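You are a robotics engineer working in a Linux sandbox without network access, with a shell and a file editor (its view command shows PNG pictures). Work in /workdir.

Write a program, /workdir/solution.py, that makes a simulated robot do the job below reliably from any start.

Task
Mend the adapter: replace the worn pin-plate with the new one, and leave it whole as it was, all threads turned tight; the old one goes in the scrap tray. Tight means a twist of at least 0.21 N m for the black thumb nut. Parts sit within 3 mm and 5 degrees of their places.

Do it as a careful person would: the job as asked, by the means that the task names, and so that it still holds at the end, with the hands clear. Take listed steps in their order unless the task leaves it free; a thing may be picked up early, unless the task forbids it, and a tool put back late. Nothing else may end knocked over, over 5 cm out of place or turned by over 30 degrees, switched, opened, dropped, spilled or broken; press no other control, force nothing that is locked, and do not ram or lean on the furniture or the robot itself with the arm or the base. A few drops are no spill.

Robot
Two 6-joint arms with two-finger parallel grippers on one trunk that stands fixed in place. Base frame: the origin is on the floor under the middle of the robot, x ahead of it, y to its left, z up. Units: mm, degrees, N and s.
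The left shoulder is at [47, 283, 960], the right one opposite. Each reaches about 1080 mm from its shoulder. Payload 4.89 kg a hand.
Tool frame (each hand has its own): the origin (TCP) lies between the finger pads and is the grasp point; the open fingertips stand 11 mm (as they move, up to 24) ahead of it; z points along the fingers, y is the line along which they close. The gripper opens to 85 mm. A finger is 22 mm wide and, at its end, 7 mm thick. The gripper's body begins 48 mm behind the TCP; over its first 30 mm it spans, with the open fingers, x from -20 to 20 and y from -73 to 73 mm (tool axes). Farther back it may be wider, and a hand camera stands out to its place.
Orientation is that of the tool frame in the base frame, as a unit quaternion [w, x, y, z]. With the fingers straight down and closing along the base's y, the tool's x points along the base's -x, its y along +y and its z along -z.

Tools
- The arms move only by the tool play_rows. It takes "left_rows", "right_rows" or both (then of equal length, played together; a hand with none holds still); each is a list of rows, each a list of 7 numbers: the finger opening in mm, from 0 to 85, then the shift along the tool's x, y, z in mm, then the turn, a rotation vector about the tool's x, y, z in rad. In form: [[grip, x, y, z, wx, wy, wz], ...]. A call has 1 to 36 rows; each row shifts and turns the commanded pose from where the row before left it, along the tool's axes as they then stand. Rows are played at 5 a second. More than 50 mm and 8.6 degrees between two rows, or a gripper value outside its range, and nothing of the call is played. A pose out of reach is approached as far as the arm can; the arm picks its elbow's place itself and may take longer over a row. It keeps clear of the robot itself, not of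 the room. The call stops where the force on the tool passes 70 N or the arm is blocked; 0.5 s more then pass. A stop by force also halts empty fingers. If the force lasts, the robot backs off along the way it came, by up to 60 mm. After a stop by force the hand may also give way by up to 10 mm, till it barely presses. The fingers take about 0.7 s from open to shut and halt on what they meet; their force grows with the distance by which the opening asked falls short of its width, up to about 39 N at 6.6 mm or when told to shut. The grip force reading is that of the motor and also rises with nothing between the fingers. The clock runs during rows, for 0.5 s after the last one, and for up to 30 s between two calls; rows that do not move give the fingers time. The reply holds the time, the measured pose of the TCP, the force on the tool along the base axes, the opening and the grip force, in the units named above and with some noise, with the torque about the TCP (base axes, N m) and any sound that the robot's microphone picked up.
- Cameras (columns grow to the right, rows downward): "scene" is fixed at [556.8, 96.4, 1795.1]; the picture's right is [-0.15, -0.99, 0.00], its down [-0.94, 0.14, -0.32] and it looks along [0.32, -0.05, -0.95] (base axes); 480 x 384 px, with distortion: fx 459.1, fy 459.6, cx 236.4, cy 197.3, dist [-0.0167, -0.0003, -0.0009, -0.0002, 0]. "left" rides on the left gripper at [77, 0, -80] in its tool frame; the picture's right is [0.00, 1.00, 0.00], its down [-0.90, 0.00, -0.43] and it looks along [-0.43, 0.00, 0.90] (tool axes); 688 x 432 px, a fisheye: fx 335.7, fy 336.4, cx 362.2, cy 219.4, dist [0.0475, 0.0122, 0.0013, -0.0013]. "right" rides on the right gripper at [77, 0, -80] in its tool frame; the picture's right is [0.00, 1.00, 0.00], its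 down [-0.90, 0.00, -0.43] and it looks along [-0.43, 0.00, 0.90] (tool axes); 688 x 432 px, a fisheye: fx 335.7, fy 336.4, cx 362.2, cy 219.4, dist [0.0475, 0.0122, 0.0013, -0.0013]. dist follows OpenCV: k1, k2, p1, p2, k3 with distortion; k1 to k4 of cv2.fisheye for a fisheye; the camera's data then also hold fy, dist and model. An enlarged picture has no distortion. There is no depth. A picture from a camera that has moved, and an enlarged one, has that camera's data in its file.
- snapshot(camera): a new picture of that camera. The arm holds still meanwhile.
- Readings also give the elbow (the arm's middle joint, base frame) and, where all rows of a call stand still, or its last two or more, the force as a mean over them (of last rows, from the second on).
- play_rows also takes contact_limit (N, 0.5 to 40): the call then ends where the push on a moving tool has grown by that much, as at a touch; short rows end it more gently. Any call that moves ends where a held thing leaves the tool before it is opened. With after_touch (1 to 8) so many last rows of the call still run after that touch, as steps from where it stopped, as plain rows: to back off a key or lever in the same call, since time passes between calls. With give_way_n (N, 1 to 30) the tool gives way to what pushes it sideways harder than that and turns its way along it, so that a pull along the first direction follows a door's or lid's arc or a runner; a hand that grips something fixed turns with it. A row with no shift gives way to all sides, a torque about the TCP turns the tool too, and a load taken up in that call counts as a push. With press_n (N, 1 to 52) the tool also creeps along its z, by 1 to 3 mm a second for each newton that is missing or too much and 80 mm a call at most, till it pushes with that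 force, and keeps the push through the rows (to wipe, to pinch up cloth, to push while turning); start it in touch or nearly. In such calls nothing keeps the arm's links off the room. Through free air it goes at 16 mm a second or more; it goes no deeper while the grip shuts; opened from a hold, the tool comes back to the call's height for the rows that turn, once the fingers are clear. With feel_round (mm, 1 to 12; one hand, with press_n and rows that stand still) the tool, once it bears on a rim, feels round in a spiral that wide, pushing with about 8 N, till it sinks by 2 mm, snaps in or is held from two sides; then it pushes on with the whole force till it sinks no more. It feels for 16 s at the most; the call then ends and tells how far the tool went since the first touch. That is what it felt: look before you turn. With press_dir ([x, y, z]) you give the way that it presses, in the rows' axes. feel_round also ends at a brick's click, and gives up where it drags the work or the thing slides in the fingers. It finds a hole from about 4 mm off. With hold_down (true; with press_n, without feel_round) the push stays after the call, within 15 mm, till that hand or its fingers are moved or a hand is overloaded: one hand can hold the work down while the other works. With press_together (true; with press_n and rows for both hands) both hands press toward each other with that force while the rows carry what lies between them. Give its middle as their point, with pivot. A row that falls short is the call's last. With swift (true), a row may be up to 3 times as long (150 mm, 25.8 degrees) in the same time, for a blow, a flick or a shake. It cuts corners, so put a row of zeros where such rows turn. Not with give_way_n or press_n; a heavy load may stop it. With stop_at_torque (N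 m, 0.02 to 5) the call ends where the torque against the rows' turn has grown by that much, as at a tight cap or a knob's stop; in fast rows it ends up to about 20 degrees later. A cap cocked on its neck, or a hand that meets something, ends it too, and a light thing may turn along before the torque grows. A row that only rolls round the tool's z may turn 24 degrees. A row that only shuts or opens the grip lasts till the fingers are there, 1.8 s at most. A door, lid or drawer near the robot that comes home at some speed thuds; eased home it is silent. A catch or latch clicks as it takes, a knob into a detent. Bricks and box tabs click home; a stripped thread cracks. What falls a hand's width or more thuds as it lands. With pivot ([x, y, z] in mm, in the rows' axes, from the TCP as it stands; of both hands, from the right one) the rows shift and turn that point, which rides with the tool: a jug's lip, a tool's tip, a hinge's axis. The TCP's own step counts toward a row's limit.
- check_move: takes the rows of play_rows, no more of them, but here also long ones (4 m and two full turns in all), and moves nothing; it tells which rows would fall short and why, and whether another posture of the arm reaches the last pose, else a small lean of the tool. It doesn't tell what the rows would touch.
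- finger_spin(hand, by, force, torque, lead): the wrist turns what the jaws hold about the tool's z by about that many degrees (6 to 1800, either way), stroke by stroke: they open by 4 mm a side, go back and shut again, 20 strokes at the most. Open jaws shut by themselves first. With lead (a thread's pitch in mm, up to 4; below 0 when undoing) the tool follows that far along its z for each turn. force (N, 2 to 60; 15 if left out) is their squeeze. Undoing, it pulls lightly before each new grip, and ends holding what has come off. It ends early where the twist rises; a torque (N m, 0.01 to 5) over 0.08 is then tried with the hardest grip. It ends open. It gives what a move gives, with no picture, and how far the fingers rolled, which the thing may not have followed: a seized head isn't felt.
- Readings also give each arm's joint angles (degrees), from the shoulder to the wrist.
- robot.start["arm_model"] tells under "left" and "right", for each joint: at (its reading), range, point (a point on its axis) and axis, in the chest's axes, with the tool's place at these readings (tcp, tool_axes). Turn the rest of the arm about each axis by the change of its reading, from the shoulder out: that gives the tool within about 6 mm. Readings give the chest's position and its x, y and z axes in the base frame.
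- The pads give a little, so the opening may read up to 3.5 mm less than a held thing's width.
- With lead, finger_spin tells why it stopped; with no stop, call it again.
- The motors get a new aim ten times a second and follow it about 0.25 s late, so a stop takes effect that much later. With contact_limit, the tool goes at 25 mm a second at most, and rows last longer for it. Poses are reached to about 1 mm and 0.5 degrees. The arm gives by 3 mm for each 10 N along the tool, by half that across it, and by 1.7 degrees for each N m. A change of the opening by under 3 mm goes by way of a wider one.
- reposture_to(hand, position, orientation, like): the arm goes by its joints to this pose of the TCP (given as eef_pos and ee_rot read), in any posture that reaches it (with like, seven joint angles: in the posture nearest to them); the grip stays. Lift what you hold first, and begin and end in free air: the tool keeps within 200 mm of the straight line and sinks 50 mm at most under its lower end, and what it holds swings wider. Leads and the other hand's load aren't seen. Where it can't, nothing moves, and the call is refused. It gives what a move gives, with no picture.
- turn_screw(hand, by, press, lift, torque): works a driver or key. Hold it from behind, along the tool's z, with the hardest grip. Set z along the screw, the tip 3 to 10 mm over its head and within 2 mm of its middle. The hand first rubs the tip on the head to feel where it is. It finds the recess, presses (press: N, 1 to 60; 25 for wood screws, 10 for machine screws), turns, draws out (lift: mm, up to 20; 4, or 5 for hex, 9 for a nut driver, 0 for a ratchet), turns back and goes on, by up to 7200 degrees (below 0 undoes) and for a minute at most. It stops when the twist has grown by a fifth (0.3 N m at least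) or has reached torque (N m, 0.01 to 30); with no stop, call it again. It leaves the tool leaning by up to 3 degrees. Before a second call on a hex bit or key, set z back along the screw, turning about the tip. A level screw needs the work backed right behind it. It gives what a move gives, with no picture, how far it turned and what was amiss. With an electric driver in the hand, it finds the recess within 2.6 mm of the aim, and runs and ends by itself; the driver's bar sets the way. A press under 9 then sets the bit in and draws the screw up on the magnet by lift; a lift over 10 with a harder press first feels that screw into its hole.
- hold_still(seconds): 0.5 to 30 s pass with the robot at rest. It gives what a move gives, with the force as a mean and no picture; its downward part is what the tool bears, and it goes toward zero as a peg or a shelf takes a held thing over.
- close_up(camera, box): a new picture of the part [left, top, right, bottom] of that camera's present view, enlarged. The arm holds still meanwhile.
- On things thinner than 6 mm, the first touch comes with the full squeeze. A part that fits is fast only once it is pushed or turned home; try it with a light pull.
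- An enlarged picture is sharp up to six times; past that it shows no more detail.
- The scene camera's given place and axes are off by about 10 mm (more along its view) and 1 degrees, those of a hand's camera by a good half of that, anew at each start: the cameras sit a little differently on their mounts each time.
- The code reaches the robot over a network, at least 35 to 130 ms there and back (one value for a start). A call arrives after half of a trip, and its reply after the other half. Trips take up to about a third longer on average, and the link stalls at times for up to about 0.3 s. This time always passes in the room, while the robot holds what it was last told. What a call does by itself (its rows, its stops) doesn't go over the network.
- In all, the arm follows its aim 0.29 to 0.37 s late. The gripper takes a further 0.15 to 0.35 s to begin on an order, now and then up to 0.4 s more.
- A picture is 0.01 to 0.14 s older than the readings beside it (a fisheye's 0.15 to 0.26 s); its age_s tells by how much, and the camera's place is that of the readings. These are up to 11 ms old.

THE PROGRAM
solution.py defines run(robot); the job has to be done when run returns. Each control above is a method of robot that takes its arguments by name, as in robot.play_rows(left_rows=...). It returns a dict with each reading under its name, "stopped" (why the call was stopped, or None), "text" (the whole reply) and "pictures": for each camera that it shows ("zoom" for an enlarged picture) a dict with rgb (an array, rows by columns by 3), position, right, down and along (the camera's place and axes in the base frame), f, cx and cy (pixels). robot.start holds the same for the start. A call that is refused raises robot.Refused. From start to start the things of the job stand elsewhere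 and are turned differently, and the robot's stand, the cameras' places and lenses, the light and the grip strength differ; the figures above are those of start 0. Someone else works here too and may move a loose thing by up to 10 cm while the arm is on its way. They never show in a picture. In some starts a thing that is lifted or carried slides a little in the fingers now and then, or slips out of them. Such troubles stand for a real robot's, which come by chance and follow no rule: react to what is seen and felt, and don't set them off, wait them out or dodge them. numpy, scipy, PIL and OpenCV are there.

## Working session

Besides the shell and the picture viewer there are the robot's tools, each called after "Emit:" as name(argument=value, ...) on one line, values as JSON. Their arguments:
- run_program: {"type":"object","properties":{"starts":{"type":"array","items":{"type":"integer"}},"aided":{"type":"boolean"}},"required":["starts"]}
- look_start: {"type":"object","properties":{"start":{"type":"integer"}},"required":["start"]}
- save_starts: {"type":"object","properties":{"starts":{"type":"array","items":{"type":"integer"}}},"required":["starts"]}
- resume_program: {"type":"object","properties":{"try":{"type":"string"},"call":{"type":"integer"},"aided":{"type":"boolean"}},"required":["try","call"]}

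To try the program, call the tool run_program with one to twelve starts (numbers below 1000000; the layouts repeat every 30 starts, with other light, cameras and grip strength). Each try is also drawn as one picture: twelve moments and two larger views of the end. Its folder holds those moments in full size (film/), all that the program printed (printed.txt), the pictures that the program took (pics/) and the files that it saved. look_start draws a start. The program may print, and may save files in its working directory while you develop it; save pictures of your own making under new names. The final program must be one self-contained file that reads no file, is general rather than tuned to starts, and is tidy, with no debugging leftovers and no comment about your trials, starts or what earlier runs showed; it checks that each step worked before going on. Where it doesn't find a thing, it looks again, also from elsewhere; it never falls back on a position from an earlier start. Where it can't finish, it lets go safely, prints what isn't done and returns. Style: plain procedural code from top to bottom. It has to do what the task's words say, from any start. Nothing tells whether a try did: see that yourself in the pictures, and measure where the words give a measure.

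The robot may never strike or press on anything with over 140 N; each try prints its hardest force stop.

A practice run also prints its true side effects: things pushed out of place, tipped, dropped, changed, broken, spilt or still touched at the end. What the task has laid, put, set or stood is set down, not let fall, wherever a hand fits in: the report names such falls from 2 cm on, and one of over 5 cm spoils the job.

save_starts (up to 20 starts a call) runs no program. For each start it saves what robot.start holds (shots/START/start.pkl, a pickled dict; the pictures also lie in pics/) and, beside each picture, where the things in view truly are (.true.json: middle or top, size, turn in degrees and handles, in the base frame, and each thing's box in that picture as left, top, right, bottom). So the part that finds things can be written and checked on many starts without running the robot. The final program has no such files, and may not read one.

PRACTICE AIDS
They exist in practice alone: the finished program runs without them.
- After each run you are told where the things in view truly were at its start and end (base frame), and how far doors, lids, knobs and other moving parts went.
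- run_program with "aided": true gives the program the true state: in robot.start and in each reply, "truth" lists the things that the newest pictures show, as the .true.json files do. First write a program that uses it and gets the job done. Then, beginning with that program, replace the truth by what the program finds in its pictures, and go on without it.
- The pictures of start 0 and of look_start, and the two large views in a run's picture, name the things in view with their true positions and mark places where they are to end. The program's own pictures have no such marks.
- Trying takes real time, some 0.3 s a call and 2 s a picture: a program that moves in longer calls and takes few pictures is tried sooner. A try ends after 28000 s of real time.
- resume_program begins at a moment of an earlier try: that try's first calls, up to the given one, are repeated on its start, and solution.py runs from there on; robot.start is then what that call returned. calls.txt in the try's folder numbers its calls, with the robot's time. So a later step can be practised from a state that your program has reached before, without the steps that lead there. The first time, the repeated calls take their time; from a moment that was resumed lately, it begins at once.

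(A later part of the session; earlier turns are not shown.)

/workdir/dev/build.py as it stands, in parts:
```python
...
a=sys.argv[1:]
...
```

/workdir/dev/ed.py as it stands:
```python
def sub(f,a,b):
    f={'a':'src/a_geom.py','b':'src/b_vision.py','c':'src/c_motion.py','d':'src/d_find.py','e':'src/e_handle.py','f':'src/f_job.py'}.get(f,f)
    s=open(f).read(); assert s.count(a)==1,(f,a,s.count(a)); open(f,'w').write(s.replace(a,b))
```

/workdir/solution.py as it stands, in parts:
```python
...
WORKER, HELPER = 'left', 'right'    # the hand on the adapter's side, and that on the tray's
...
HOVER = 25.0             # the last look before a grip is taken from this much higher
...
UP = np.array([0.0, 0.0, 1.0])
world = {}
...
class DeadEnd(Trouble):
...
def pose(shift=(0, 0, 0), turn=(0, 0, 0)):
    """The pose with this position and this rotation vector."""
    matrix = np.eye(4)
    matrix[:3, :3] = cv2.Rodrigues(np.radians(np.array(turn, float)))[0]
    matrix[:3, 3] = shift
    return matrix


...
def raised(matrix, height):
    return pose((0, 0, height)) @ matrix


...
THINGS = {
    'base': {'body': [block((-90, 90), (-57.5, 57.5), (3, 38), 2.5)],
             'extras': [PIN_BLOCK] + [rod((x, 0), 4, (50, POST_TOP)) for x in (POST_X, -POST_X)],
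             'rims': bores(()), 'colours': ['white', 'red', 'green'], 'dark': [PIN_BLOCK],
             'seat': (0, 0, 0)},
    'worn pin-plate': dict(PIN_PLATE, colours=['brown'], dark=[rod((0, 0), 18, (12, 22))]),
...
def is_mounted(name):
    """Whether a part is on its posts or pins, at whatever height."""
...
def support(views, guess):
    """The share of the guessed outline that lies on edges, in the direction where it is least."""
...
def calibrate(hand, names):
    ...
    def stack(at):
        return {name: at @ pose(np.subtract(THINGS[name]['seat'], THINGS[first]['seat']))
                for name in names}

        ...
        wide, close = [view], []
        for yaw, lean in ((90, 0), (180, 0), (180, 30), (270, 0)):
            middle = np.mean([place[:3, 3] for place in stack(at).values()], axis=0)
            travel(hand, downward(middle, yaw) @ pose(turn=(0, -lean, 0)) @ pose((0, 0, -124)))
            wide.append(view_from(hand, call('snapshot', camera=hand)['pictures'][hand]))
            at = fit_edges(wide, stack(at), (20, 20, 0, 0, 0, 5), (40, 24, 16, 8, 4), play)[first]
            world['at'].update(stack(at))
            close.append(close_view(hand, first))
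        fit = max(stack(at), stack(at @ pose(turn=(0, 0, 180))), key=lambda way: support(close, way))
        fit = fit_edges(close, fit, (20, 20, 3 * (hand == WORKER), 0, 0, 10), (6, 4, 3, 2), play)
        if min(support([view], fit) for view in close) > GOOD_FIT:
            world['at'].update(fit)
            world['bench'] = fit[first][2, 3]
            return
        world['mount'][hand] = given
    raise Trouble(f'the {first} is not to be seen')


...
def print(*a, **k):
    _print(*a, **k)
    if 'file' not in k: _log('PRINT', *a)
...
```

```bash
cd /workdir && cat src/e_handle.py src/f_job.py; cat dev/build.py
```

```text
# ---------------------------------------------------------------- choosing grips

def stands_free(name, held, width, up):
    """Whether the hand, at this pose on a thing, stays above what the thing stands on."""
    hand = apply(held, corners_of(hand_solids(width)))
    return (hand @ up).min() > (corners_of(solids_of(name)) @ up).min() + 1.3


def way_up(name, held, width):
    """The thing's direction that is up when it is set down with this grip: upright, else on end."""
    along = unit(np.cross(held[:3, 1], UP)) if name in NUTS else np.array([1.0, 0.0, 0.0])
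    slant = THINGS[name].get('slant', 0) * UP
    return next((up for up in (UP, unit(slant + along), unit(slant - along))
                 if stands_free(name, held, width, up) and held[:3, 2] @ up < -0.4), None)


def grips_on(name, at):
    """All tool poses on a thing that come from above, each with its width and its drawback."""
    holds = THINGS[name]['holds']
    if name in NUTS:
        level = np.degrees(np.arctan2(at[2, 1], at[2, 0] + 1e-3))
        holds = [(holds[0][0] @ pose(turn=(0, 0, level + yaw)), holds[0][1])
                 for yaw in range(0, 180, 30)]
    for (box, size), swing, yaw in product(holds, range(0, 360, 15), (0, 180)):
        length, width, height = size
        turned = pose(turn=(0, swing, 0)) @ pose(turn=(0, 0, yaw))
        if lean_of(at @ box @ turned) > 62:
            continue
        face = np.array(list(product(np.linspace(-10, 10, 6) * (length > 0), [0],
                                     np.linspace(-0.45, 0.45, 10) * height)))
        for aside, depth in product((0, 4, -4, 8, -8), (7, 4, 3, 2, 0)):
            on_box = turned @ pose((aside, 0, depth - fingertip(width)))
            x, _, z = apply(inv(on_box), face).T
            missed = np.mean((np.abs(x) > 11) | (z > fingertip(width)))
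            for shift in (0, 20, -20, 40, -40, 58, -58):
                if abs(shift) <= length / 2 and missed < 0.72:
                    yield (box @ pose((shift, 0, 0)) @ on_box, width,
                           200 * missed + abs(shift) + abs(aside) - depth)


def ranked_grips(name, at):
    """The grips after which a thing at this pose can be set down; first square over its middle."""
    choices = []
    for held, width, drawback in grips_on(name, at):
        up = way_up(name, held, width) if stands_free(name, held, width, at[2, :3]) else None
        if up is not None:
            leans = lean_of(at @ held) ** 2 + norm(turn_between(-up, held[:3, 2])) ** 2
            wrist = abs(yaw_of(at @ held) % 360 - 170)
            choices.append((drawback + leans / 12 + 900 * (1 - up[2]) + wrist / 20, held, width))
    return [choice[1:] for choice in sorted(choices, key=lambda choice: choice[0])]


def push_free(hand, name):
    """With shut fingers, push a thing that they can't get round to where it has more room."""
    points, near = points_of(name, world['at'][name]), obstacles(name)
    foot = np.r_[points[:, :2].mean(0), points[:, 2].min()]
    near = KDTree(near[near[:, 2] > foot[2] + 5])
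    ways = [pose(turn=(yaw_of(world['at'][name]) + yaw) * UP)[:3, 0] for yaw in range(0, 360, 30)]
    ways.sort(key=lambda way: -near.query(points + 40 * way)[0].mean())
    for way, yaw in product(ways, (90, 270, 0, 180)):
        behind = foot + way * (np.min((points - foot) @ way) - 16) + (fingertip(0) + 3) * UP
        start = downward(behind, np.degrees(np.arctan2(way[1], way[0])) + yaw)
        end = pose(50 * way) @ start
        if all(has_room(hand, name, tool, -FINGER_PLAY) for tool in (start, end)):
            world['grip'][hand] = 0
            travel(hand, raised(start, HOVER))
            if not move(hand, start, 3, contact_limit=4):
                move(hand, end, 3, contact_limit=4)
            move(hand, raised(tool_of(hand), HOVER), 10)
            return


def best_grip(hand, name):
    """The tool's pose on a thing, and the width there, that is best as room and reach allow."""
    at = world['at'][name]
    for held, width in ranked_grips(name, at):
        if (has_room(hand, name, at @ held, width)
                and reaches(hand, raised(at @ held, HOVER if is_mounted(name) else 50))):
            return held, width
    if not is_mounted(name):
        push_free(hand, name)
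    lose(name)
    raise Trouble(f'the fingers cannot get at the {name}')


# ---------------------------------------------------------------- taking and placing

def close_on(hand, name):
    set_grip(hand, 0)
    if not grips(hand):
        release(hand)
        lose(name)
        raise Trouble(f'the fingers have missed the {name}')


def release(hand):
    """Open the fingers and draw them up."""
    world['held'].pop(hand, None)
    set_grip(hand, world['width'][hand] + FINGER_PLAY)
    move(hand, raised(tool_of(hand), HOVER), 10)


def reach_round(hand, name):
    """Bring the open fingers down on both sides of a thing."""
    held = None

    def over_it():
        nonlocal held
        held, world['width'][hand] = best_grip(hand, name)
        world['grip'][hand] = world['width'][hand] + FINGER_PLAY
        return raised(world['at'][name] @ held, max(HOVER, THINGS[name]['entry'] * is_mounted(name)))

    hover(hand, [carrier_of(name)] * is_mounted(name) + [name], over_it)
    grip = world['at'][name] @ held
    align(hand, raised(grip, HOVER - 5), 1.2)
    if move(hand, grip, 3, contact_limit=4) and not agree(tool_of(hand), grip, 2.5, 3):
        release(hand)
        lose(name)
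        raise Trouble(f'the fingers have met something over the {name}')
    align(hand, grip, 0.6)


def lift_off(hand, name, rise):
    """Draw the held thing gently up; if it sticks, put it back."""
    start = tool_of(hand)[2, 3]
    if lower(hand, -max(rise, 8), 4, 8) or pull_on(hand) > 8:
        lower(hand, tool_of(hand)[2, 3] - start, 2, 12)
        release(hand)
        lose(name)
        raise Trouble(f'the {name} has stuck')


def rise_off_posts(name):
    return THINGS[name]['entry'] + 3 - height_over(name, seat_of(name))


def take(hand, name):
    """Grip a thing and lift it, clear of the adapter; a nut on its thread is turned off first."""
    reach_round(hand, name)
    on_adapter = is_mounted(name) or depth_in(solids_of(name), world['at'][name],
                                              points_of('base', world['at']['base'])) > -3
    if is_mounted(name) and name in NUTS:
        unscrew(hand, name)
    else:
        close_on(hand, name)
    world['held'][hand] = name
    lift_off(hand, name, rise_off_posts(name) * on_adapter)


def hold_of(hand):
    """The tool's pose on the thing that it holds."""
    return inv(world['at'][world['held'][hand]]) @ tool_of(hand)


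def measure_held(hand):
    """See how the held thing sits in the fingers, where it may slide. Returns whether it shows."""
    name, view = world['held'][hand], close_view(hand, world['held'][hand])
    at = world['at'][name]
    freedom = (6, 1, 1, 0, 0, 0) if name in NUTS else (6, 1, 3, 0.3, 3, 1.5)
    quality, fit = best_fit(view, [with_riders(name, at)], freedom)
    if quality < GOOD_FIT + 0.15 * (name not in NUTS):
        pads = tool_of(hand) @ pose((0, 0, fingertip(world['width'][hand]) - 5))
        guesses = [with_riders(name, pads @ pose((slide, 0, sag), (0, swing, 0)) @ inv(pads) @ at)
                   for slide, sag, swing in product((0, 8, -8), (0, 5), (0, 10, -10, 25, -25))]
        quality, fit = best_fit(view, guesses, (6, 1, 3, 0.3, 8, freedom[5]))
    if quality > GOOD_FIT:
        world['at'].update(fit)
    return quality > GOOD_FIT


def is_held_square(hand):
    """Whether the fingers hold the thing deep enough, from above and near its middle."""
    name, held = world['held'][hand], hold_of(hand)
    tip = apply(inv(THINGS[name]['holds'][0][0]) @ held, (0, 0, fingertip(world['width'][hand])))
    return lean_of(held) < 8 and tip[2] < 2.5 and norm(tip[:2]) < (1.8 if name in NUTS else 25)


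def set_down(hand, place):
    """Lower the held thing onto a place till it bears, and let go."""
    name = world['held'][hand]
    move(hand, raised(place, height_over(name, place)) @ hold_of(hand), 10)
    if not lower(hand, height_over(name, place) - 9, 4):
        lower(hand, 20, 1)
    height = height_over(name, place)
    if height > 15:
        wide_view(hand)
        raise Trouble(f'the {name} has met something on its way down')
    release(hand)
    world['at'].update(with_riders(name, place))
    if abs(height) > 3:
        lose(name)


def parking_place(hand, hands, margin):
    """A cell of the map with room to set the held thing down and take it again, and its pose."""
    name, held, width = world['held'][hand], hold_of(hand), world['width'][hand]
    near = world['at']['base'][:2, 3] + ((-150, -150) if HELPER in hands else (-130, 150))
    up = way_up(name, held @ pose((0, 0, -3)), width)
    stood = pose(turn=turn_between(UP if up is None else up, UP)) @ pose(-middle_of(name))
    stood = raised(stood, -points_of(name, stood)[:, 2].min())
    closing = (stood @ held)[:3, 1]
    for heading in (0, 180, 90, 45, 135):
        turned = pose(turn=(0, 0, heading - np.degrees(np.arctan2(closing[1], closing[0])))) @ stood
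        free = free_cells(name, turned, hands, margin + 30 * (tilt_of(stood) > 45))
        later = [grip for grip in ranked_grips(name, turned)[:10] if way_up(name, *grip) is UP]
        for cell in np.argwhere(free)[np.argsort(norm(MAP[free] - near, axis=1))][:6000:100]:
            place = pose((*MAP[tuple(cell)], world['bench'] + 2)) @ turned
            if has_room(hand, name, place @ held, width) and any(
                    has_room(hand, name, place @ grip, wide) for grip, wide in later):
                return tuple(cell), turned
    return None, None


def park(hand, name, hands=()):
    """Set the held thing down on bare bench near the adapter, within reach of these hands too."""
    hands = (hand, *hands)
    for margin, lookout in zip((50, 50, 42, 35, 25), cycle(lookouts(hand))):
        cell, turned = parking_place(hand, hands, margin)
        if cell is None:
            travel(hand, lookout)
            wide_view(hand)
            continue
        place = pose((*MAP[cell], world['bench'])) @ turned
        travel(hand, raised(place, 40) @ hold_of(hand))
        measure_held(hand)
        wide_view(hand)
        if free_cells(name, turned, hands, margin - 20)[cell]:
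            set_down(hand, place)
            return
    raise Trouble(f'there is no room on the bench for the {name}')


def pass_on(hand, name):
    """Lay the held thing where the other hand can take it."""
    park(hand, name, [HELPER])


def is_passed_on(name):
    return lies_flat(name) and norm((world['at'][name][:3, 3] - shoulder_of(HELPER))[:2]) < 870


def scrap(hand, name):
    """Lay the held thing on the floor of the scrap tray."""
    def place():
        ways = [world['at']['scrap tray'] @ pose(TRAY_FLOOR * UP, yaw * UP) for yaw in (0, 180)]
        return max(ways, key=lambda way: way[:3, 0] @ world['at'][name][:3, 0])

    if lean_of(hold_of(hand)) > 8 or abs(hold_of(hand)[0, 3]) > 45:
        park(hand, name)
        return
    hover(hand, ['scrap tray'], lambda: raised(place(), 42) @ hold_of(hand))
    measure_held(hand)
    set_down(hand, place())
    move(hand, raised(tool_of(hand), 80))
    if name in world['at'] and not confirm(hand, name):
        lose(name)


def is_scrapped(name):
    x, y, z = apply(inv(world['at']['scrap tray']), points_of(name, world['at'][name])).T
    return np.abs(x).max() < 99 and np.abs(y).max() < 59 and z.min() < TRAY_FLOOR + 3


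def over_seat(name, height):
    """The pose of a part this far over its seat; a nut keeps the yaw that it has."""
    seat = raised(seat_of(name), height)
    return pose(seat[:3, 3], (0, 0, yaw_of(world['at'][name]))) if name in NUTS else seat


def slide_on(hand, name, bearing):
    """Lower the held part over the posts till it bears less than this high over its seat.

    Where it catches on a tip or a shoulder, the hand feels round for the way on.
    """
    height = THINGS[name]['entry']
    for _ in range(5):
        if not measure_held(hand) or not is_held_square(hand):
            break
        align(hand, over_seat(name, height + 2.5) @ hold_of(hand))
        lower(hand, height - bearing + 9, 1)
        if height_over(name, seat_of(name)) > bearing:
            feel_down(hand)
            measure_held(hand)
        height = height_over(name, seat_of(name))
        if height < bearing:
            return True
    return False


def fit(hand, name):
    """Put the held part in its place on the adapter, or else lay it aside for a new grip."""
    if is_held_square(hand):
        hover(hand, [carrier_of(name)],
              lambda: over_seat(name, THINGS[name]['entry'] + CLEAR) @ hold_of(hand))
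        if name in NUTS:
            roll(hand, -WRIST - wrist_of(hand))
        if slide_on(hand, name, THREAD + 2 if name in NUTS else 3):
            if name in NUTS:
                screw_down(hand, name)
            release(hand)
            world['at'].update(with_riders(name, over_seat(name, 0)))
            if not confirm(hand, name) or not is_seated(name):
                lose(name)
            return
        print(f'The {name} has not gone on; it is gripped anew.')
        lift_off(hand, name, rise_off_posts(name))
    park(hand, name)


def is_fitted(name):
    return is_seated(name) and (name not in NUTS or name in world['tight'])


# ---------------------------------------------------------------- the nuts

def new_stroke(hand, name, wrist, height):
    """Let go of a nut that is this far up its thread, roll the wrist to there and grip anew."""
    width = world['width'][hand]
    world['at'][name] = raised(seat_of(name), height)
    set_grip(hand, width + FINGER_PLAY)
    roll(hand, wrist - wrist_of(hand))
    middle = apply(world['at'][name], (0, 0, 3.5 + fingertip(width)))
    move(hand, downward(middle, yaw_of(tool_of(hand))))
    close_on(hand, name)


def on_thread(hand):
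    """Whether the gripped nut resists a light pull; if it doesn't, it is lifted a little."""
    free = tool_of(hand)[2, 3] + 4
    for _ in range(10):
        if tool_of(hand)[2, 3] > free:
            return False
        move(hand, raised(tool_of(hand), 1.5))
        if pull_on(hand) > 3.5:
            break
    move(hand, raised(tool_of(hand), -1.5))
    return True


def unscrew(hand, name):
    """Turn a nut off its thread, stroke by stroke, and keep it in the fingers."""
    height = np.clip(height_over(name, seat_of(name)), 0, THREAD)
    world['tight'].discard(name)
    for _ in range(14):
        new_stroke(hand, name, WRIST, height)
        if roll(hand, -2 * WRIST, PITCH, stop_at_torque=0.8):
            break
        height = min(height + PITCH * 2 * WRIST / 360, THREAD)
        if height == THREAD and not on_thread(hand):
            depth = 3.5 + fingertip(world['width'][hand])
            world['at'][name] = tool_of(hand) @ pose((0, 0, depth), (180, 0, 0))
            return
    release(hand)
    raise Trouble(f'the {name} does not come off')


def screw_down(hand, name):
    """Start the held nut on its thread, run it down and turn it tight."""
    height, middle = THREAD, inv(hold_of(hand))[:3, 3]
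    for stroke in range(14):
        start = wrist_of(hand)
        lead, about = (2 * PITCH, middle) if stroke == 0 else (PITCH, (0, 0, 0))
        stopped = roll(hand, WRIST - start, lead, about, stop_at_torque=0.12)
        height = max(height - PITCH * (wrist_of(hand) - start) / 360, 0)
        if stroke == 0:
            if not on_thread(hand):
                raise Trouble(f'the {name} has not caught its thread')
            del world['held'][hand]
        if stopped and height < 2.5 and tighten(hand, name):
            world['tight'].add(name)
            return
        new_stroke(hand, name, -WRIST, height)
    release(hand)
    raise Trouble(f'the {name} does not get tight')


def tighten(hand, name):
    """Turn a nut that has come down on, in small steps. Returns whether it is tight."""
    if wrist_of(hand) > WRIST - 90:
        new_stroke(hand, name, 0, 0)
    twists = [0.0] * 3
    while len(twists) < 21 and np.mean(twists[-4:]) < TWIST_AIM:
        roll(hand, 5, PITCH)
        twists.append(world['read'][hand + '_moment'][2])
    print(f'The {name} takes {np.mean(twists[-4:]):.2f} N m.')
    return np.mean(twists[-4:]) > TWIST_ENOUGH
# ---------------------------------------------------------------- the job

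def begin(robot):
    world.update(robot=robot, read=dict(robot.start), lens=robot.start['pictures'], gain={},
                 mount={}, grip={WORKER: 85, HELPER: 85}, width={}, held={}, at={}, lost={},
                 tight=set(), bench=BENCH_GUESS, bare=np.zeros(MAP.shape[:2], bool))
    for hand in (WORKER, HELPER):
        camera = np.eye(4)
        camera[:3] = np.transpose([world['lens'][hand][key]
                                   for key in ('right', 'down', 'along', 'position')])
        mount = inv(tool_of(hand)) @ camera
        world['mount'][hand] = pose(mount[:3, 3], turn_of(mount))


def rest(hand):
    travel(hand, downward(RESTS[hand], 180))


def survey():
    """Find the adapter and the new pin-plate, and see where the bench is bare."""
    rest(HELPER)
    calibrate(WORKER, AS_FOUND)
    travel(WORKER, lookouts(WORKER)[1])
    spot(wide_view(WORKER), 'scrap tray')
    find(WORKER, 'new pin-plate')


def bring(hand, name, put, is_done):
    """Take a thing and put it in the given way; after a mishap, go on from where things are.

    A board that has come off its pins is laid aside first.
    """
    for _ in range(14):
        try:
            for thing in list(world['lost']):
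                search(hand, thing)
            if hand not in world['held']:
                if not is_seated('board') and not lies_flat('board'):
                    take(hand, 'board')
                elif is_done(name):
                    return
                else:
                    take(hand, name)
            if world['held'][hand] == name:
                put(hand, name)
            else:
                park(hand, 'board')
        except DeadEnd:
            raise
        except Trouble as trouble:
            print(f'Trying again: {trouble}.')
    raise Trouble(f'the {name} could not be put in place')


def inspect():
    """Look the adapter over: every part has to be on its seat."""
    look_at_adapter()
    for name in MENDED[1:]:
        if not is_fitted(name):
            raise Trouble(f'the {name} is not in its place')
    rest(WORKER)


def clear_away():
    """Have the other hand take the worn plate to the scrap tray."""
    calibrate(HELPER, ['worn pin-plate'])
    find(HELPER, 'scrap tray')
    bring(HELPER, 'worn pin-plate', scrap, is_scrapped)
    rest(HELPER)


def give_up(hand):
    """Set down whatever the hand holds, let go and withdraw."""
    with suppress(Trouble):
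        if hand in world['held']:
            park(hand, world['held'][hand])
    with suppress(Trouble):
        if hand in world['held']:
            lower(hand, tool_of(hand)[2, 3] - world['bench'], 3)
        if world['grip'][hand] == 0:
            release(hand)
        rest(hand)


def run(robot):
    steps = [('find the adapter and the new pin-plate', survey)]
    steps += [(f'take off the {name}', bring, WORKER, name, park, lies_flat)
              for name in NUTS + ('bridge', 'guide plate')]
    steps += [('take off the worn pin-plate', bring, WORKER, 'worn pin-plate', pass_on, is_passed_on)]
    steps += [(f'fit the {name}', bring, WORKER, name, fit, is_fitted) for name in MENDED[1:]]
    steps += [('check the adapter', inspect),
              ('put the worn pin-plate in the scrap tray', clear_away)]
    begin(robot)
    for index, (_, step, *arguments) in enumerate(steps):
        try:
            step(*arguments)
        except Trouble as trouble:
            give_up(WORKER)
            give_up(HELPER)
            print(f'Stopped: {trouble}. Not done:', '; '.join(left[0] for left in steps[index:]))
            return
    print('The adapter is mended and tight, and the worn pin-plate is in the scrap tray.')
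"""build.py [final] | [until N] | [rundir-prefix step [until]]"""
import os,sys,glob,base64,zlib,re
src=''.join(open(f).read().rstrip()+'\n\n\n' for f in sorted(glob.glob('src/*.py'))).rstrip()+'\n'
a=sys.argv[1:]
if a[:1]!=['final']:
    st,fr,un=[],0,99
    if a[:1]==['until']: un=int(a[1])
    elif a:
        fr=int(a[1]); un=int(a[2]) if len(a)>2 else 99
        for d in sorted(sum([glob.glob(x) for x in a[0].split(',')],[])):
            if not os.path.exists(f'{d}/state{fr:02d}.pkl'): continue
            calls=[int(l.split()[0]) for l in open(d+'/log.txt') if f'STEP {fr} ' in l][0]; print(d,'resume at call',calls)
            st.append((calls,base64.b64encode(zlib.compress(open(f'{d}/state{fr:02d}.pkl','rb').read())).decode()))
    if os.environ.get('EXTRA'): src+='\n'+open(os.environ['EXTRA']).read()
    src+=f'\n_STATE={st!r}\n_FROM={fr}\n_UNTIL={un}\n_DROPS={os.environ.get("DROPS","{}")}\n'+open('dev/hook.py').read()
open('solution.py','w').write(src); compile(src,'solution.py','exec')
print(len(src.split('\n')),'lines',len(src),'bytes')
```

```bash
cd /workdir && python dev/build.py final && awk 'length>100{print FILENAME": "FNR": "length}' src/*.py; python - <<'E'
import ast,re
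s=open('solution.py').read()
t=ast.parse(s)
names=[]
for n in t.body:
    if isinstance(n,(ast.FunctionDef,ast.ClassDef)): names.append(n.name)
    elif isinstance(n,ast.Assign):
        for g in n.targets:
            names+= [x.id for x in ast.walk(g) if isinstance(x,ast.Name)]
    elif isinstance(n,(ast.Import,ast.ImportFrom)): names+=[(a.asname or a.name) for a in n.names]
used=[x.id for x in ast.walk(t) if isinstance(x,ast.Name) and isinstance(x.ctx,ast.Load)]
print([n for n in names if n not in used])
import builtins
# undefined globals
import symtable
def walk(tb):
    for sy in tb.get_symbols():
        if sy.is_global() and sy.is_referenced() and sy.get_name() not in names and not hasattr(builtins,sy.get_name()): print('undefined',sy.get_name(),tb.get_name())
        if tb.get_type()=='function' and sy.is_local() and not sy.is_referenced() and not sy.get_name().startswith(('_','.')) and not any(sy.get_name() in [f for f in c.get_frees()] for c in tb.get_children() if c.get_type()=='function'): print('unused',sy.get_name(),tb.get_name())
    for c in tb.get_children(): walk(c)
walk(symtable.symtable(s,'s','exec'))
E
grep -n "truth\|open(" solution.py
```

```text
1519 lines 66227 bytes
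src/d_find.py: 174: 101
src/e_handle.py: 111: 101
src/f_job.py: 89: 102
['run']
undefined x top
unused other prism
unused zs bores
unused tip finger_solids
unused gap finger_solids
unused skipped others_than
unused scene match_edges
unused shift fit_edges
unused undo misses
unused shift misses
unused camera misses
unused freedom best_fit
unused points route
unused pitch roll
unused axis roll
unused shades coloured
unused before spot
unused at stack
unused name colour_evidence
unused at colour_evidence
unused level grips_on
unused pads measure_held
```

```bash
cd /workdir && python - <<'E'
exec(open('dev/ed.py').read())
sub('d',"""        fit = max(stack(at), stack(at @ pose(turn=(0, 0, 180))), key=lambda way: support(close, way))
""","""        fit = max(stack(at), stack(at @ pose(turn=180 * UP)), key=lambda way: support(close, way))
""")
sub('e',"""        return raised(world['at'][name] @ held, max(HOVER, THINGS[name]['entry'] * is_mounted(name)))
""","""        height = max(HOVER, THINGS[name]['entry'] * is_mounted(name))
        return raised(world['at'][name] @ held, height)
""")
sub('f',"""    steps += [('take off the worn pin-plate', bring, WORKER, 'worn pin-plate', pass_on, is_passed_on)]
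""","""    steps += [('take off the worn pin-plate',
               bring, WORKER, 'worn pin-plate', pass_on, is_passed_on)]
""")
E
python dev/build.py final; cp solution.py dev/final_v4.py; rm -rf src_v4; cp -r src src_v4
```

```text
1521 lines 66263 bytes
```

Emit:
run_program(starts=[30,31,32,33,34,35,36,37,38,39,40,41], aided=false)

```text
start 30: the program ran to its end; ended at 909 s after 422 calls; force stops 0; side effects: none; picture: runs/020_start30/film.png
truly, at the start (base frame, mm): pin-plate middle [900.0, 374.0, 751.0], turned 75.0 degrees; white guide plate middle [885.0, 105.0, 811.0], turned -90.0 degrees; green reference board middle [885.0, 105.0, 819.0], turned -90.0 degrees; red hold-down bridge middle [885.0, 105.0, 828.0], turned -90.0 degrees; black thumb nut middle [885.0, 161.0, 852.0], turned -90.0 degrees; black thumb nut middle [885.0, 49.0, 852.0], turned -90.0 degrees; worn pin-plate middle [885.0, 105.0, 801.0], turned -90.0 degrees; scrap tray top [895.0, -205.0, 744.0], turned -90.0 degrees
truly, at the end (base frame, mm): pin-plate middle [885.0, 104.0, 801.0], turned -90.0 degrees; white guide plate middle [885.0, 105.0, 811.0], turned -90.0 degrees; green reference board middle [885.0, 105.0, 819.0], turned -90.0 degrees; red hold-down bridge middle [885.0, 106.0, 828.0], turned -90.0 degrees; black thumb nut middle [885.0, 161.0, 852.0], turned -43.0 degrees; black thumb nut middle [885.0, 49.0, 852.0], turned -51.0 degrees; worn pin-plate middle [895.0, -204.0, 755.0], turned -90.0 degrees; scrap tray top [895.0, -205.0, 744.0], turned -90.0 degrees
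The second nut takes 0.35 N m.
The first nut takes 0.35 N m.
The adapter is mended and tight, and the worn pin-plate is in the scrap tray.

start 31: the program ran to its end; ended at 900 s after 430 calls; force stops 0; side effects: none; picture: runs/020_start31/film.png
truly, at the start (base frame, mm): pin-plate middle [934.0, 302.0, 751.0], turned 131.0 degrees; white guide plate middle [885.0, 105.0, 811.0], turned -90.0 degrees; green reference board middle [885.0, 105.0, 819.0], turned -90.0 degrees; red hold-down bridge middle [885.0, 105.0, 828.0], turned -90.0 degrees; black thumb nut middle [885.0, 161.0, 852.0], turned -90.0 degrees; black thumb nut middle [885.0, 49.0, 852.0], turned -90.0 degrees; worn pin-plate middle [885.0, 105.0, 801.0], turned -90.0 degrees; scrap tray top [895.0, -205.0, 744.0], turned -90.0 degrees; white weighing cup middle [410.0, 710.0, 930.0], turned 0.0 degrees
truly, at the end (base frame, mm): pin-plate middle [885.0, 105.0, 801.0], turned -90.0 degrees; white guide plate middle [885.0, 106.0, 811.0], turned -90.0 degrees; green reference board middle [885.0, 106.0, 819.0], turned -90.0 degrees; red hold-down bridge middle [885.0, 105.0, 828.0], turned -90.0 degrees; black thumb nut middle [885.0, 161.0, 852.0], turned -43.0 degrees; black thumb nut middle [885.0, 49.0, 852.0], turned -57.0 degrees; worn pin-plate middle [894.0, -205.0, 755.0], turned -90.0 degrees; scrap tray top [895.0, -205.0, 744.0], turned -90.0 degrees
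The second nut takes 0.36 N m.
The first nut takes 0.35 N m.
The adapter is mended and tight, and the worn pin-plate is in the scrap tray.

start 32: the program ran to its end; ended at 893 s after 435 calls; force stops 0; side effects: none; picture: runs/020_start32/film.png
truly, at the start (base frame, mm): pin-plate middle [821.0, 242.0, 751.0], turned 88.0 degrees; white guide plate middle [835.0, 55.0, 811.0], turned -90.0 degrees; green reference board middle [835.0, 55.0, 819.0], turned -90.0 degrees; red hold-down bridge middle [835.0, 55.0, 828.0], turned -90.0 degrees; black thumb nut middle [835.0, 111.0, 852.0], turned -90.0 degrees; black thumb nut middle [835.0, -1.0, 852.0], turned -90.0 degrees; worn pin-plate middle [835.0, 55.0, 801.0], turned -90.0 degrees; scrap tray top [845.0, -255.0, 744.0], turned -90.0 degrees; scrap tray middle [845.0, -255.0, 757.0], turned -90.0 degrees
truly, at the end (base frame, mm): pin-plate middle [835.0, 54.0, 801.0], turned -90.0 degrees; white guide plate middle [835.0, 54.0, 811.0], turned -89.0 degrees; green reference board middle [835.0, 54.0, 819.0], turned -89.0 degrees; red hold-down bridge middle [835.0, 55.0, 828.0], turned -90.0 degrees; black thumb nut middle [835.0, 111.0, 852.0], turned -48.0 degrees; black thumb nut middle [835.0, -1.0, 852.0], turned -42.0 degrees; worn pin-plate middle [845.0, -254.0, 755.0], turned -90.0 degrees; scrap tray top [845.0, -255.0, 744.0], turned -90.0 degrees
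The second nut takes 0.37 N m.
The first nut takes 0.41 N m.
The adapter is mended and tight, and the worn pin-plate is in the scrap tray.

start 33: the program ran to its end; ended at 1156 s after 534 calls; force stops 0; side effects: none; picture: runs/020_start33/film.png
truly, at the start (base frame, mm): pin-plate middle [805.0, 507.0, 751.0], turned -65.0 degrees; white guide plate middle [835.0, 155.0, 811.0], turned -90.0 degrees; green reference board middle [835.0, 155.0, 819.0], turned -90.0 degrees; red hold-down bridge middle [835.0, 155.0, 828.0], turned -90.0 degrees; black thumb nut middle [835.0, 211.0, 852.0], turned -90.0 degrees; black thumb nut middle [835.0, 99.0, 852.0], turned -90.0 degrees; worn pin-plate middle [835.0, 155.0, 801.0], turned -90.0 degrees; scrap tray top [845.0, -155.0, 744.0], turned -90.0 degrees; white weighing cup middle [360.0, 760.0, 930.0], turned 0.0 degrees
truly, at the end (base frame, mm): pin-plate middle [835.0, 155.0, 801.0], turned -89.0 degrees; white guide plate middle [835.0, 155.0, 811.0], turned -90.0 degrees; green reference board middle [835.0, 156.0, 819.0], turned -90.0 degrees; red hold-down bridge middle [835.0, 154.0, 828.0], turned -89.0 degrees; black thumb nut middle [835.0, 211.0, 852.0], turned -48.0 degrees; black thumb nut middle [835.0, 99.0, 852.0], turned -45.0 degrees; worn pin-plate middle [846.0, -154.0, 755.0], turned -90.0 degrees; scrap tray top [845.0, -155.0, 744.0], turned -90.0 degrees
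Trying again: the guide plate has slipped out of the fingers.
Trying again: there is no room on the bench for the board.
Trying again: the board has slipped out of the fingers.
The second nut takes 0.43 N m.
The first nut takes 0.41 N m.
The adapter is mended and tight, and the worn pin-plate is in the scrap tray.

start 34: the program ran to its end; ended at 899 s after 413 calls; force stops 0; side effects: none; picture: runs/020_start34/film.png
truly, at the start (base frame, mm): pin-plate middle [718.0, 218.0, 751.0], turned -173.0 degrees; white guide plate middle [835.0, 105.0, 811.0], turned -90.0 degrees; green reference board middle [835.0, 105.0, 819.0], turned -90.0 degrees; red hold-down bridge middle [835.0, 105.0, 828.0], turned -90.0 degrees; black thumb nut middle [835.0, 161.0, 852.0], turned -90.0 degrees; black thumb nut middle [835.0, 49.0, 852.0], turned -90.0 degrees; worn pin-plate middle [835.0, 105.0, 801.0], turned -90.0 degrees; scrap tray top [845.0, -205.0, 744.0], turned -90.0 degrees; scrap tray middle [845.0, -205.0, 757.0], turned -90.0 degrees; adapter base middle [833.0, 105.0, 798.0], turned -90.0 degrees
truly, at the end (base frame, mm): pin-plate middle [835.0, 105.0, 801.0], turned -90.0 degrees; white guide plate middle [706.0, 442.0, 749.0], turned -89.0 degrees; green reference board middle [825.0, 268.0, 747.0], turned -98.0 degrees; red hold-down bridge middle [862.0, 316.0, 756.0], turned -90.0 degrees; black thumb nut middle [705.0, 306.0, 748.0], turned -164.0 degrees; black thumb nut middle [784.0, 314.0, 748.0], turned -152.0 degrees; worn pin-plate middle [685.0, -45.0, 751.0], turned -90.0 degrees; scrap tray top [845.0, -205.0, 744.0], turned -90.0 degrees; white weighing cup middle [360.0, 710.0, 930.0], turned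 0.0 degrees
Trying again: the guide plate has slipped out of the fingers.
Trying again: the fingers cannot get at the board.
Trying again: the fingers cannot get at the board.
Trying again: the fingers cannot get at the board.
Trying again: the fingers cannot get at the board.
Trying again: the fingers cannot get at the board.
Trying again: the fingers cannot get at the board.
Trying again: the fingers cannot get at the board.
Trying again: there is no room on the bench for the board.
Trying again: there is no room on the bench for the board.
Trying again: the board has slipped out of the fingers.
Trying again: the guide plate is not to be seen.
Trying again: the guide plate is not to be seen.
Trying again: the guide plate is not to be seen.
Stopped: the guide plate could not be put in place. Not done: fit the guide plate; fit the board; fit the bridge; fit the second nut; fit the first nut; check the adapter; put the worn pin-plate in the scrap tray

start 35: the program ran to its end; ended at 964 s after 432 calls; force stops 0; side effects: none; picture: runs/020_start35/film.png
truly, at the start (base frame, mm): pin-plate middle [800.0, 265.0, 751.0], turned 131.0 degrees; white guide plate middle [835.0, 105.0, 811.0], turned -90.0 degrees; green reference board middle [835.0, 105.0, 819.0], turned -90.0 degrees; red hold-down bridge middle [835.0, 105.0, 828.0], turned -90.0 degrees; black thumb nut middle [835.0, 161.0, 852.0], turned -90.0 degrees; black thumb nut middle [835.0, 49.0, 852.0], turned -90.0 degrees; worn pin-plate middle [835.0, 105.0, 801.0], turned -90.0 degrees; scrap tray top [845.0, -205.0, 744.0], turned -90.0 degrees; scrap tray middle [845.0, -205.0, 757.0], turned -90.0 degrees; adapter base middle [833.0, 105.0, 798.0], turned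 -90.0 degrees
truly, at the end (base frame, mm): pin-plate middle [835.0, 105.0, 801.0], turned -90.0 degrees; white guide plate middle [835.0, 106.0, 811.0], turned -90.0 degrees; green reference board middle [835.0, 106.0, 819.0], turned -90.0 degrees; red hold-down bridge middle [835.0, 105.0, 828.0], turned -89.0 degrees; black thumb nut middle [835.0, 161.0, 852.0], turned -52.0 degrees; black thumb nut middle [835.0, 49.0, 852.0], turned -54.0 degrees; worn pin-plate middle [845.0, -204.0, 755.0], turned -90.0 degrees; scrap tray top [845.0, -205.0, 744.0], turned -90.0 degrees
Trying again: the bridge has slipped out of the fingers.
Trying again: the new pin-plate has slipped out of the fingers.
The second nut takes 0.35 N m.
The first nut takes 0.39 N m.
The adapter is mended and tight, and the worn pin-plate is in the scrap tray.

start 36: the program ran to its end; ended at 889 s after 409 calls; force stops 0; side effects: none; picture: runs/020_start36/film.png
truly, at the start (base frame, mm): pin-plate middle [825.0, 383.0, 751.0], turned 18.0 degrees; white guide plate middle [835.0, 55.0, 811.0], turned -90.0 degrees; green reference board middle [835.0, 55.0, 819.0], turned -90.0 degrees; red hold-down bridge middle [835.0, 55.0, 828.0], turned -90.0 degrees; black thumb nut middle [835.0, 111.0, 852.0], turned -90.0 degrees; black thumb nut middle [835.0, -1.0, 852.0], turned -90.0 degrees; worn pin-plate middle [835.0, 55.0, 801.0], turned -90.0 degrees; scrap tray top [845.0, -255.0, 744.0], turned -90.0 degrees; scrap tray middle [845.0, -255.0, 757.0], turned -90.0 degrees; white weighing cup middle [360.0, 660.0, 930.0], turned 0.0 degrees
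truly, at the end (base frame, mm): pin-plate middle [835.0, 55.0, 801.0], turned -90.0 degrees; white guide plate middle [835.0, 55.0, 811.0], turned -90.0 degrees; green reference board middle [835.0, 55.0, 819.0], turned -90.0 degrees; red hold-down bridge middle [835.0, 55.0, 828.0], turned -90.0 degrees; black thumb nut middle [835.0, 111.0, 852.0], turned -51.0 degrees; black thumb nut middle [835.0, -1.0, 852.0], turned -45.0 degrees; worn pin-plate middle [845.0, -255.0, 755.0], turned -90.0 degrees; scrap tray top [845.0, -255.0, 744.0], turned -90.0 degrees
The second nut takes 0.40 N m.
The first nut takes 0.34 N m.
The adapter is mended and tight, and the worn pin-plate is in the scrap tray.

start 37: the program ran to its end; ended at 906 s after 419 calls; force stops 0; side effects: none; picture: runs/020_start37/film.png
truly, at the start (base frame, mm): pin-plate middle [883.0, 294.0, 751.0], turned -102.0 degrees; white guide plate middle [835.0, 105.0, 811.0], turned -90.0 degrees; green reference board middle [835.0, 105.0, 819.0], turned -90.0 degrees; red hold-down bridge middle [835.0, 105.0, 828.0], turned -90.0 degrees; black thumb nut middle [835.0, 161.0, 852.0], turned -90.0 degrees; black thumb nut middle [835.0, 49.0, 852.0], turned -90.0 degrees; worn pin-plate middle [835.0, 105.0, 801.0], turned -90.0 degrees; scrap tray top [845.0, -205.0, 744.0], turned -90.0 degrees; scrap tray middle [845.0, -205.0, 757.0], turned -90.0 degrees; white weighing cup middle [360.0, 710.0, 930.0], turned 0.0 degrees
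truly, at the end (base frame, mm): pin-plate middle [835.0, 106.0, 801.0], turned -90.0 degrees; white guide plate middle [835.0, 105.0, 811.0], turned -90.0 degrees; green reference board middle [835.0, 105.0, 819.0], turned -90.0 degrees; red hold-down bridge middle [835.0, 105.0, 828.0], turned -90.0 degrees; black thumb nut middle [835.0, 161.0, 852.0], turned -49.0 degrees; black thumb nut middle [835.0, 49.0, 852.0], turned -55.0 degrees; worn pin-plate middle [844.0, -204.0, 755.0], turned -90.0 degrees; scrap tray top [845.0, -205.0, 744.0], turned -90.0 degrees
The second nut takes 0.36 N m.
The first nut takes 0.42 N m.
The adapter is mended and tight, and the worn pin-plate is in the scrap tray.

start 38: the program ran to its end; ended at 885 s after 432 calls; force stops 0; side effects: none; picture: runs/020_start38/film.png
truly, at the start (base frame, mm): pin-plate middle [795.0, 421.0, 751.0], turned 105.0 degrees; white guide plate middle [835.0, 105.0, 811.0], turned -90.0 degrees; green reference board middle [835.0, 105.0, 819.0], turned -90.0 degrees; red hold-down bridge middle [835.0, 105.0, 828.0], turned -90.0 degrees; black thumb nut middle [835.0, 161.0, 852.0], turned -90.0 degrees; black thumb nut middle [835.0, 49.0, 852.0], turned -90.0 degrees; worn pin-plate middle [835.0, 105.0, 801.0], turned -90.0 degrees; scrap tray top [845.0, -205.0, 744.0], turned -90.0 degrees
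truly, at the end (base frame, mm): pin-plate middle [834.0, 106.0, 801.0], turned -89.0 degrees; white guide plate middle [834.0, 106.0, 811.0], turned -90.0 degrees; green reference board middle [834.0, 106.0, 819.0], turned -90.0 degrees; red hold-down bridge middle [834.0, 106.0, 828.0], turned -89.0 degrees; black thumb nut middle [834.0, 161.0, 852.0], turned -50.0 degrees; black thumb nut middle [835.0, 49.0, 852.0], turned -45.0 degrees; worn pin-plate middle [844.0, -204.0, 755.0], turned -90.0 degrees; scrap tray top [845.0, -205.0, 744.0], turned -90.0 degrees
The second nut takes 0.34 N m.
The first nut takes 0.41 N m.
The adapter is mended and tight, and the worn pin-plate is in the scrap tray.

start 39: the program ran to its end; ended at 928 s after 355 calls; force stops 0; side effects: none; picture: runs/020_start39/film.png
truly, at the start (base frame, mm): pin-plate middle [852.0, 474.0, 751.0], turned -168.0 degrees; white guide plate middle [885.0, 155.0, 811.0], turned -90.0 degrees; green reference board middle [885.0, 155.0, 819.0], turned -90.0 degrees; red hold-down bridge middle [885.0, 155.0, 828.0], turned -90.0 degrees; black thumb nut middle [885.0, 211.0, 852.0], turned -90.0 degrees; black thumb nut middle [885.0, 99.0, 852.0], turned -90.0 degrees; worn pin-plate middle [885.0, 155.0, 801.0], turned -90.0 degrees; scrap tray top [895.0, -155.0, 744.0], turned -90.0 degrees; white weighing cup middle [410.0, 760.0, 930.0], turned 0.0 degrees
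truly, at the end (base frame, mm): pin-plate middle [852.0, 474.0, 751.0], turned -168.0 degrees; white guide plate middle [754.0, -10.0, 749.0], turned -90.0 degrees; green reference board middle [754.0, -10.0, 757.0], turned -90.0 degrees; red hold-down bridge middle [708.0, 180.0, 756.0], turned -90.0 degrees; black thumb nut middle [753.0, 310.0, 748.0], turned -179.0 degrees; black thumb nut middle [730.0, 427.0, 748.0], turned -172.0 degrees; worn pin-plate middle [880.0, 338.0, 751.0], turned 0.0 degrees
Trying again: there is no room on the bench for the worn pin-plate.
Trying again: there is no room on the bench for the worn pin-plate.
Trying again: there is no room on the bench for the worn pin-plate.
Trying again: there is no room on the bench for the worn pin-plate.
Trying again: there is no room on the bench for the worn pin-plate.
Trying again: there is no room on the bench for the worn pin-plate.
Trying again: there is no room on the bench for the worn pin-plate.
Trying again: the worn pin-plate has slipped out of the fingers.
Trying again: there is no room on the bench for the worn pin-plate.
Trying again: there is no room on the bench for the worn pin-plate.
Trying again: there is no room on the bench for the worn pin-plate.
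Trying again: there is no room on the bench for the worn pin-plate.
Trying again: there is no room on the bench for the worn pin-plate.
Trying again: there is no room on the bench for the worn pin-plate.
Stopped: the worn pin-plate could not be put in place. Not done: take off the worn pin-plate; fit the new pin-plate; fit the guide plate; fit the board; fit the bridge; fit the second nut; fit the first nut; check the adapter; put the worn pin-plate in the scrap tray

start 40: the program ran to its end; ended at 818 s after 389 calls; force stops 0; side effects: none; picture: runs/020_start40/film.png
truly, at the start (base frame, mm): pin-plate middle [733.0, 504.0, 751.0], turned 99.0 degrees; white guide plate middle [835.0, 205.0, 811.0], turned -90.0 degrees; green reference board middle [835.0, 205.0, 819.0], turned -90.0 degrees; red hold-down bridge middle [835.0, 205.0, 828.0], turned -90.0 degrees; black thumb nut middle [835.0, 261.0, 852.0], turned -90.0 degrees; black thumb nut middle [835.0, 149.0, 852.0], turned -90.0 degrees; worn pin-plate middle [835.0, 205.0, 801.0], turned -90.0 degrees; scrap tray top [845.0, -105.0, 744.0], turned -90.0 degrees
truly, at the end (base frame, mm): pin-plate middle [835.0, 204.0, 801.0], turned -90.0 degrees; white guide plate middle [835.0, 205.0, 811.0], turned -90.0 degrees; green reference board middle [835.0, 205.0, 819.0], turned -90.0 degrees; red hold-down bridge middle [835.0, 206.0, 828.0], turned -90.0 degrees; black thumb nut middle [835.0, 261.0, 852.0], turned -47.0 degrees; black thumb nut middle [835.0, 149.0, 852.0], turned -43.0 degrees; worn pin-plate middle [845.0, -107.0, 755.0], turned -90.0 degrees; scrap tray top [845.0, -105.0, 744.0], turned -90.0 degrees; adapter base middle [833.0, 205.0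, 798.0], turned -90.0 degrees
The second nut takes 0.34 N m.
The first nut takes 0.36 N m.
The adapter is mended and tight, and the worn pin-plate is in the scrap tray.

start 41: the program ran to its end; ended at 896 s after 415 calls; force stops 0; side effects: none; picture: runs/020_start41/film.png
truly, at the start (base frame, mm): pin-plate middle [775.0, 268.0, 751.0], turned -97.0 degrees; white guide plate middle [835.0, 105.0, 811.0], turned -90.0 degrees; green reference board middle [835.0, 105.0, 819.0], turned -90.0 degrees; red hold-down bridge middle [835.0, 105.0, 828.0], turned -90.0 degrees; black thumb nut middle [835.0, 161.0, 852.0], turned -90.0 degrees; black thumb nut middle [835.0, 49.0, 852.0], turned -90.0 degrees; worn pin-plate middle [835.0, 105.0, 801.0], turned -90.0 degrees; scrap tray top [845.0, -205.0, 744.0], turned -90.0 degrees; white weighing cup middle [360.0, 710.0, 930.0], turned 0.0 degrees; scrap tray middle [845.0, -205.0, 757.0], turned -90.0 degrees
truly, at the end (base frame, mm): pin-plate middle [835.0, 106.0, 801.0], turned -90.0 degrees; white guide plate middle [835.0, 105.0, 811.0], turned -90.0 degrees; green reference board middle [835.0, 105.0, 819.0], turned -90.0 degrees; red hold-down bridge middle [835.0, 105.0, 828.0], turned -90.0 degrees; black thumb nut middle [835.0, 161.0, 852.0], turned -43.0 degrees; black thumb nut middle [835.0, 49.0, 852.0], turned -38.0 degrees; worn pin-plate middle [845.0, -203.0, 755.0], turned -90.0 degrees; scrap tray top [845.0, -205.0, 744.0], turned -90.0 degrees
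The second nut takes 0.35 N m.
The first nut takes 0.35 N m.
The adapter is mended and tight, and the worn pin-plate is in the scrap tray.
```

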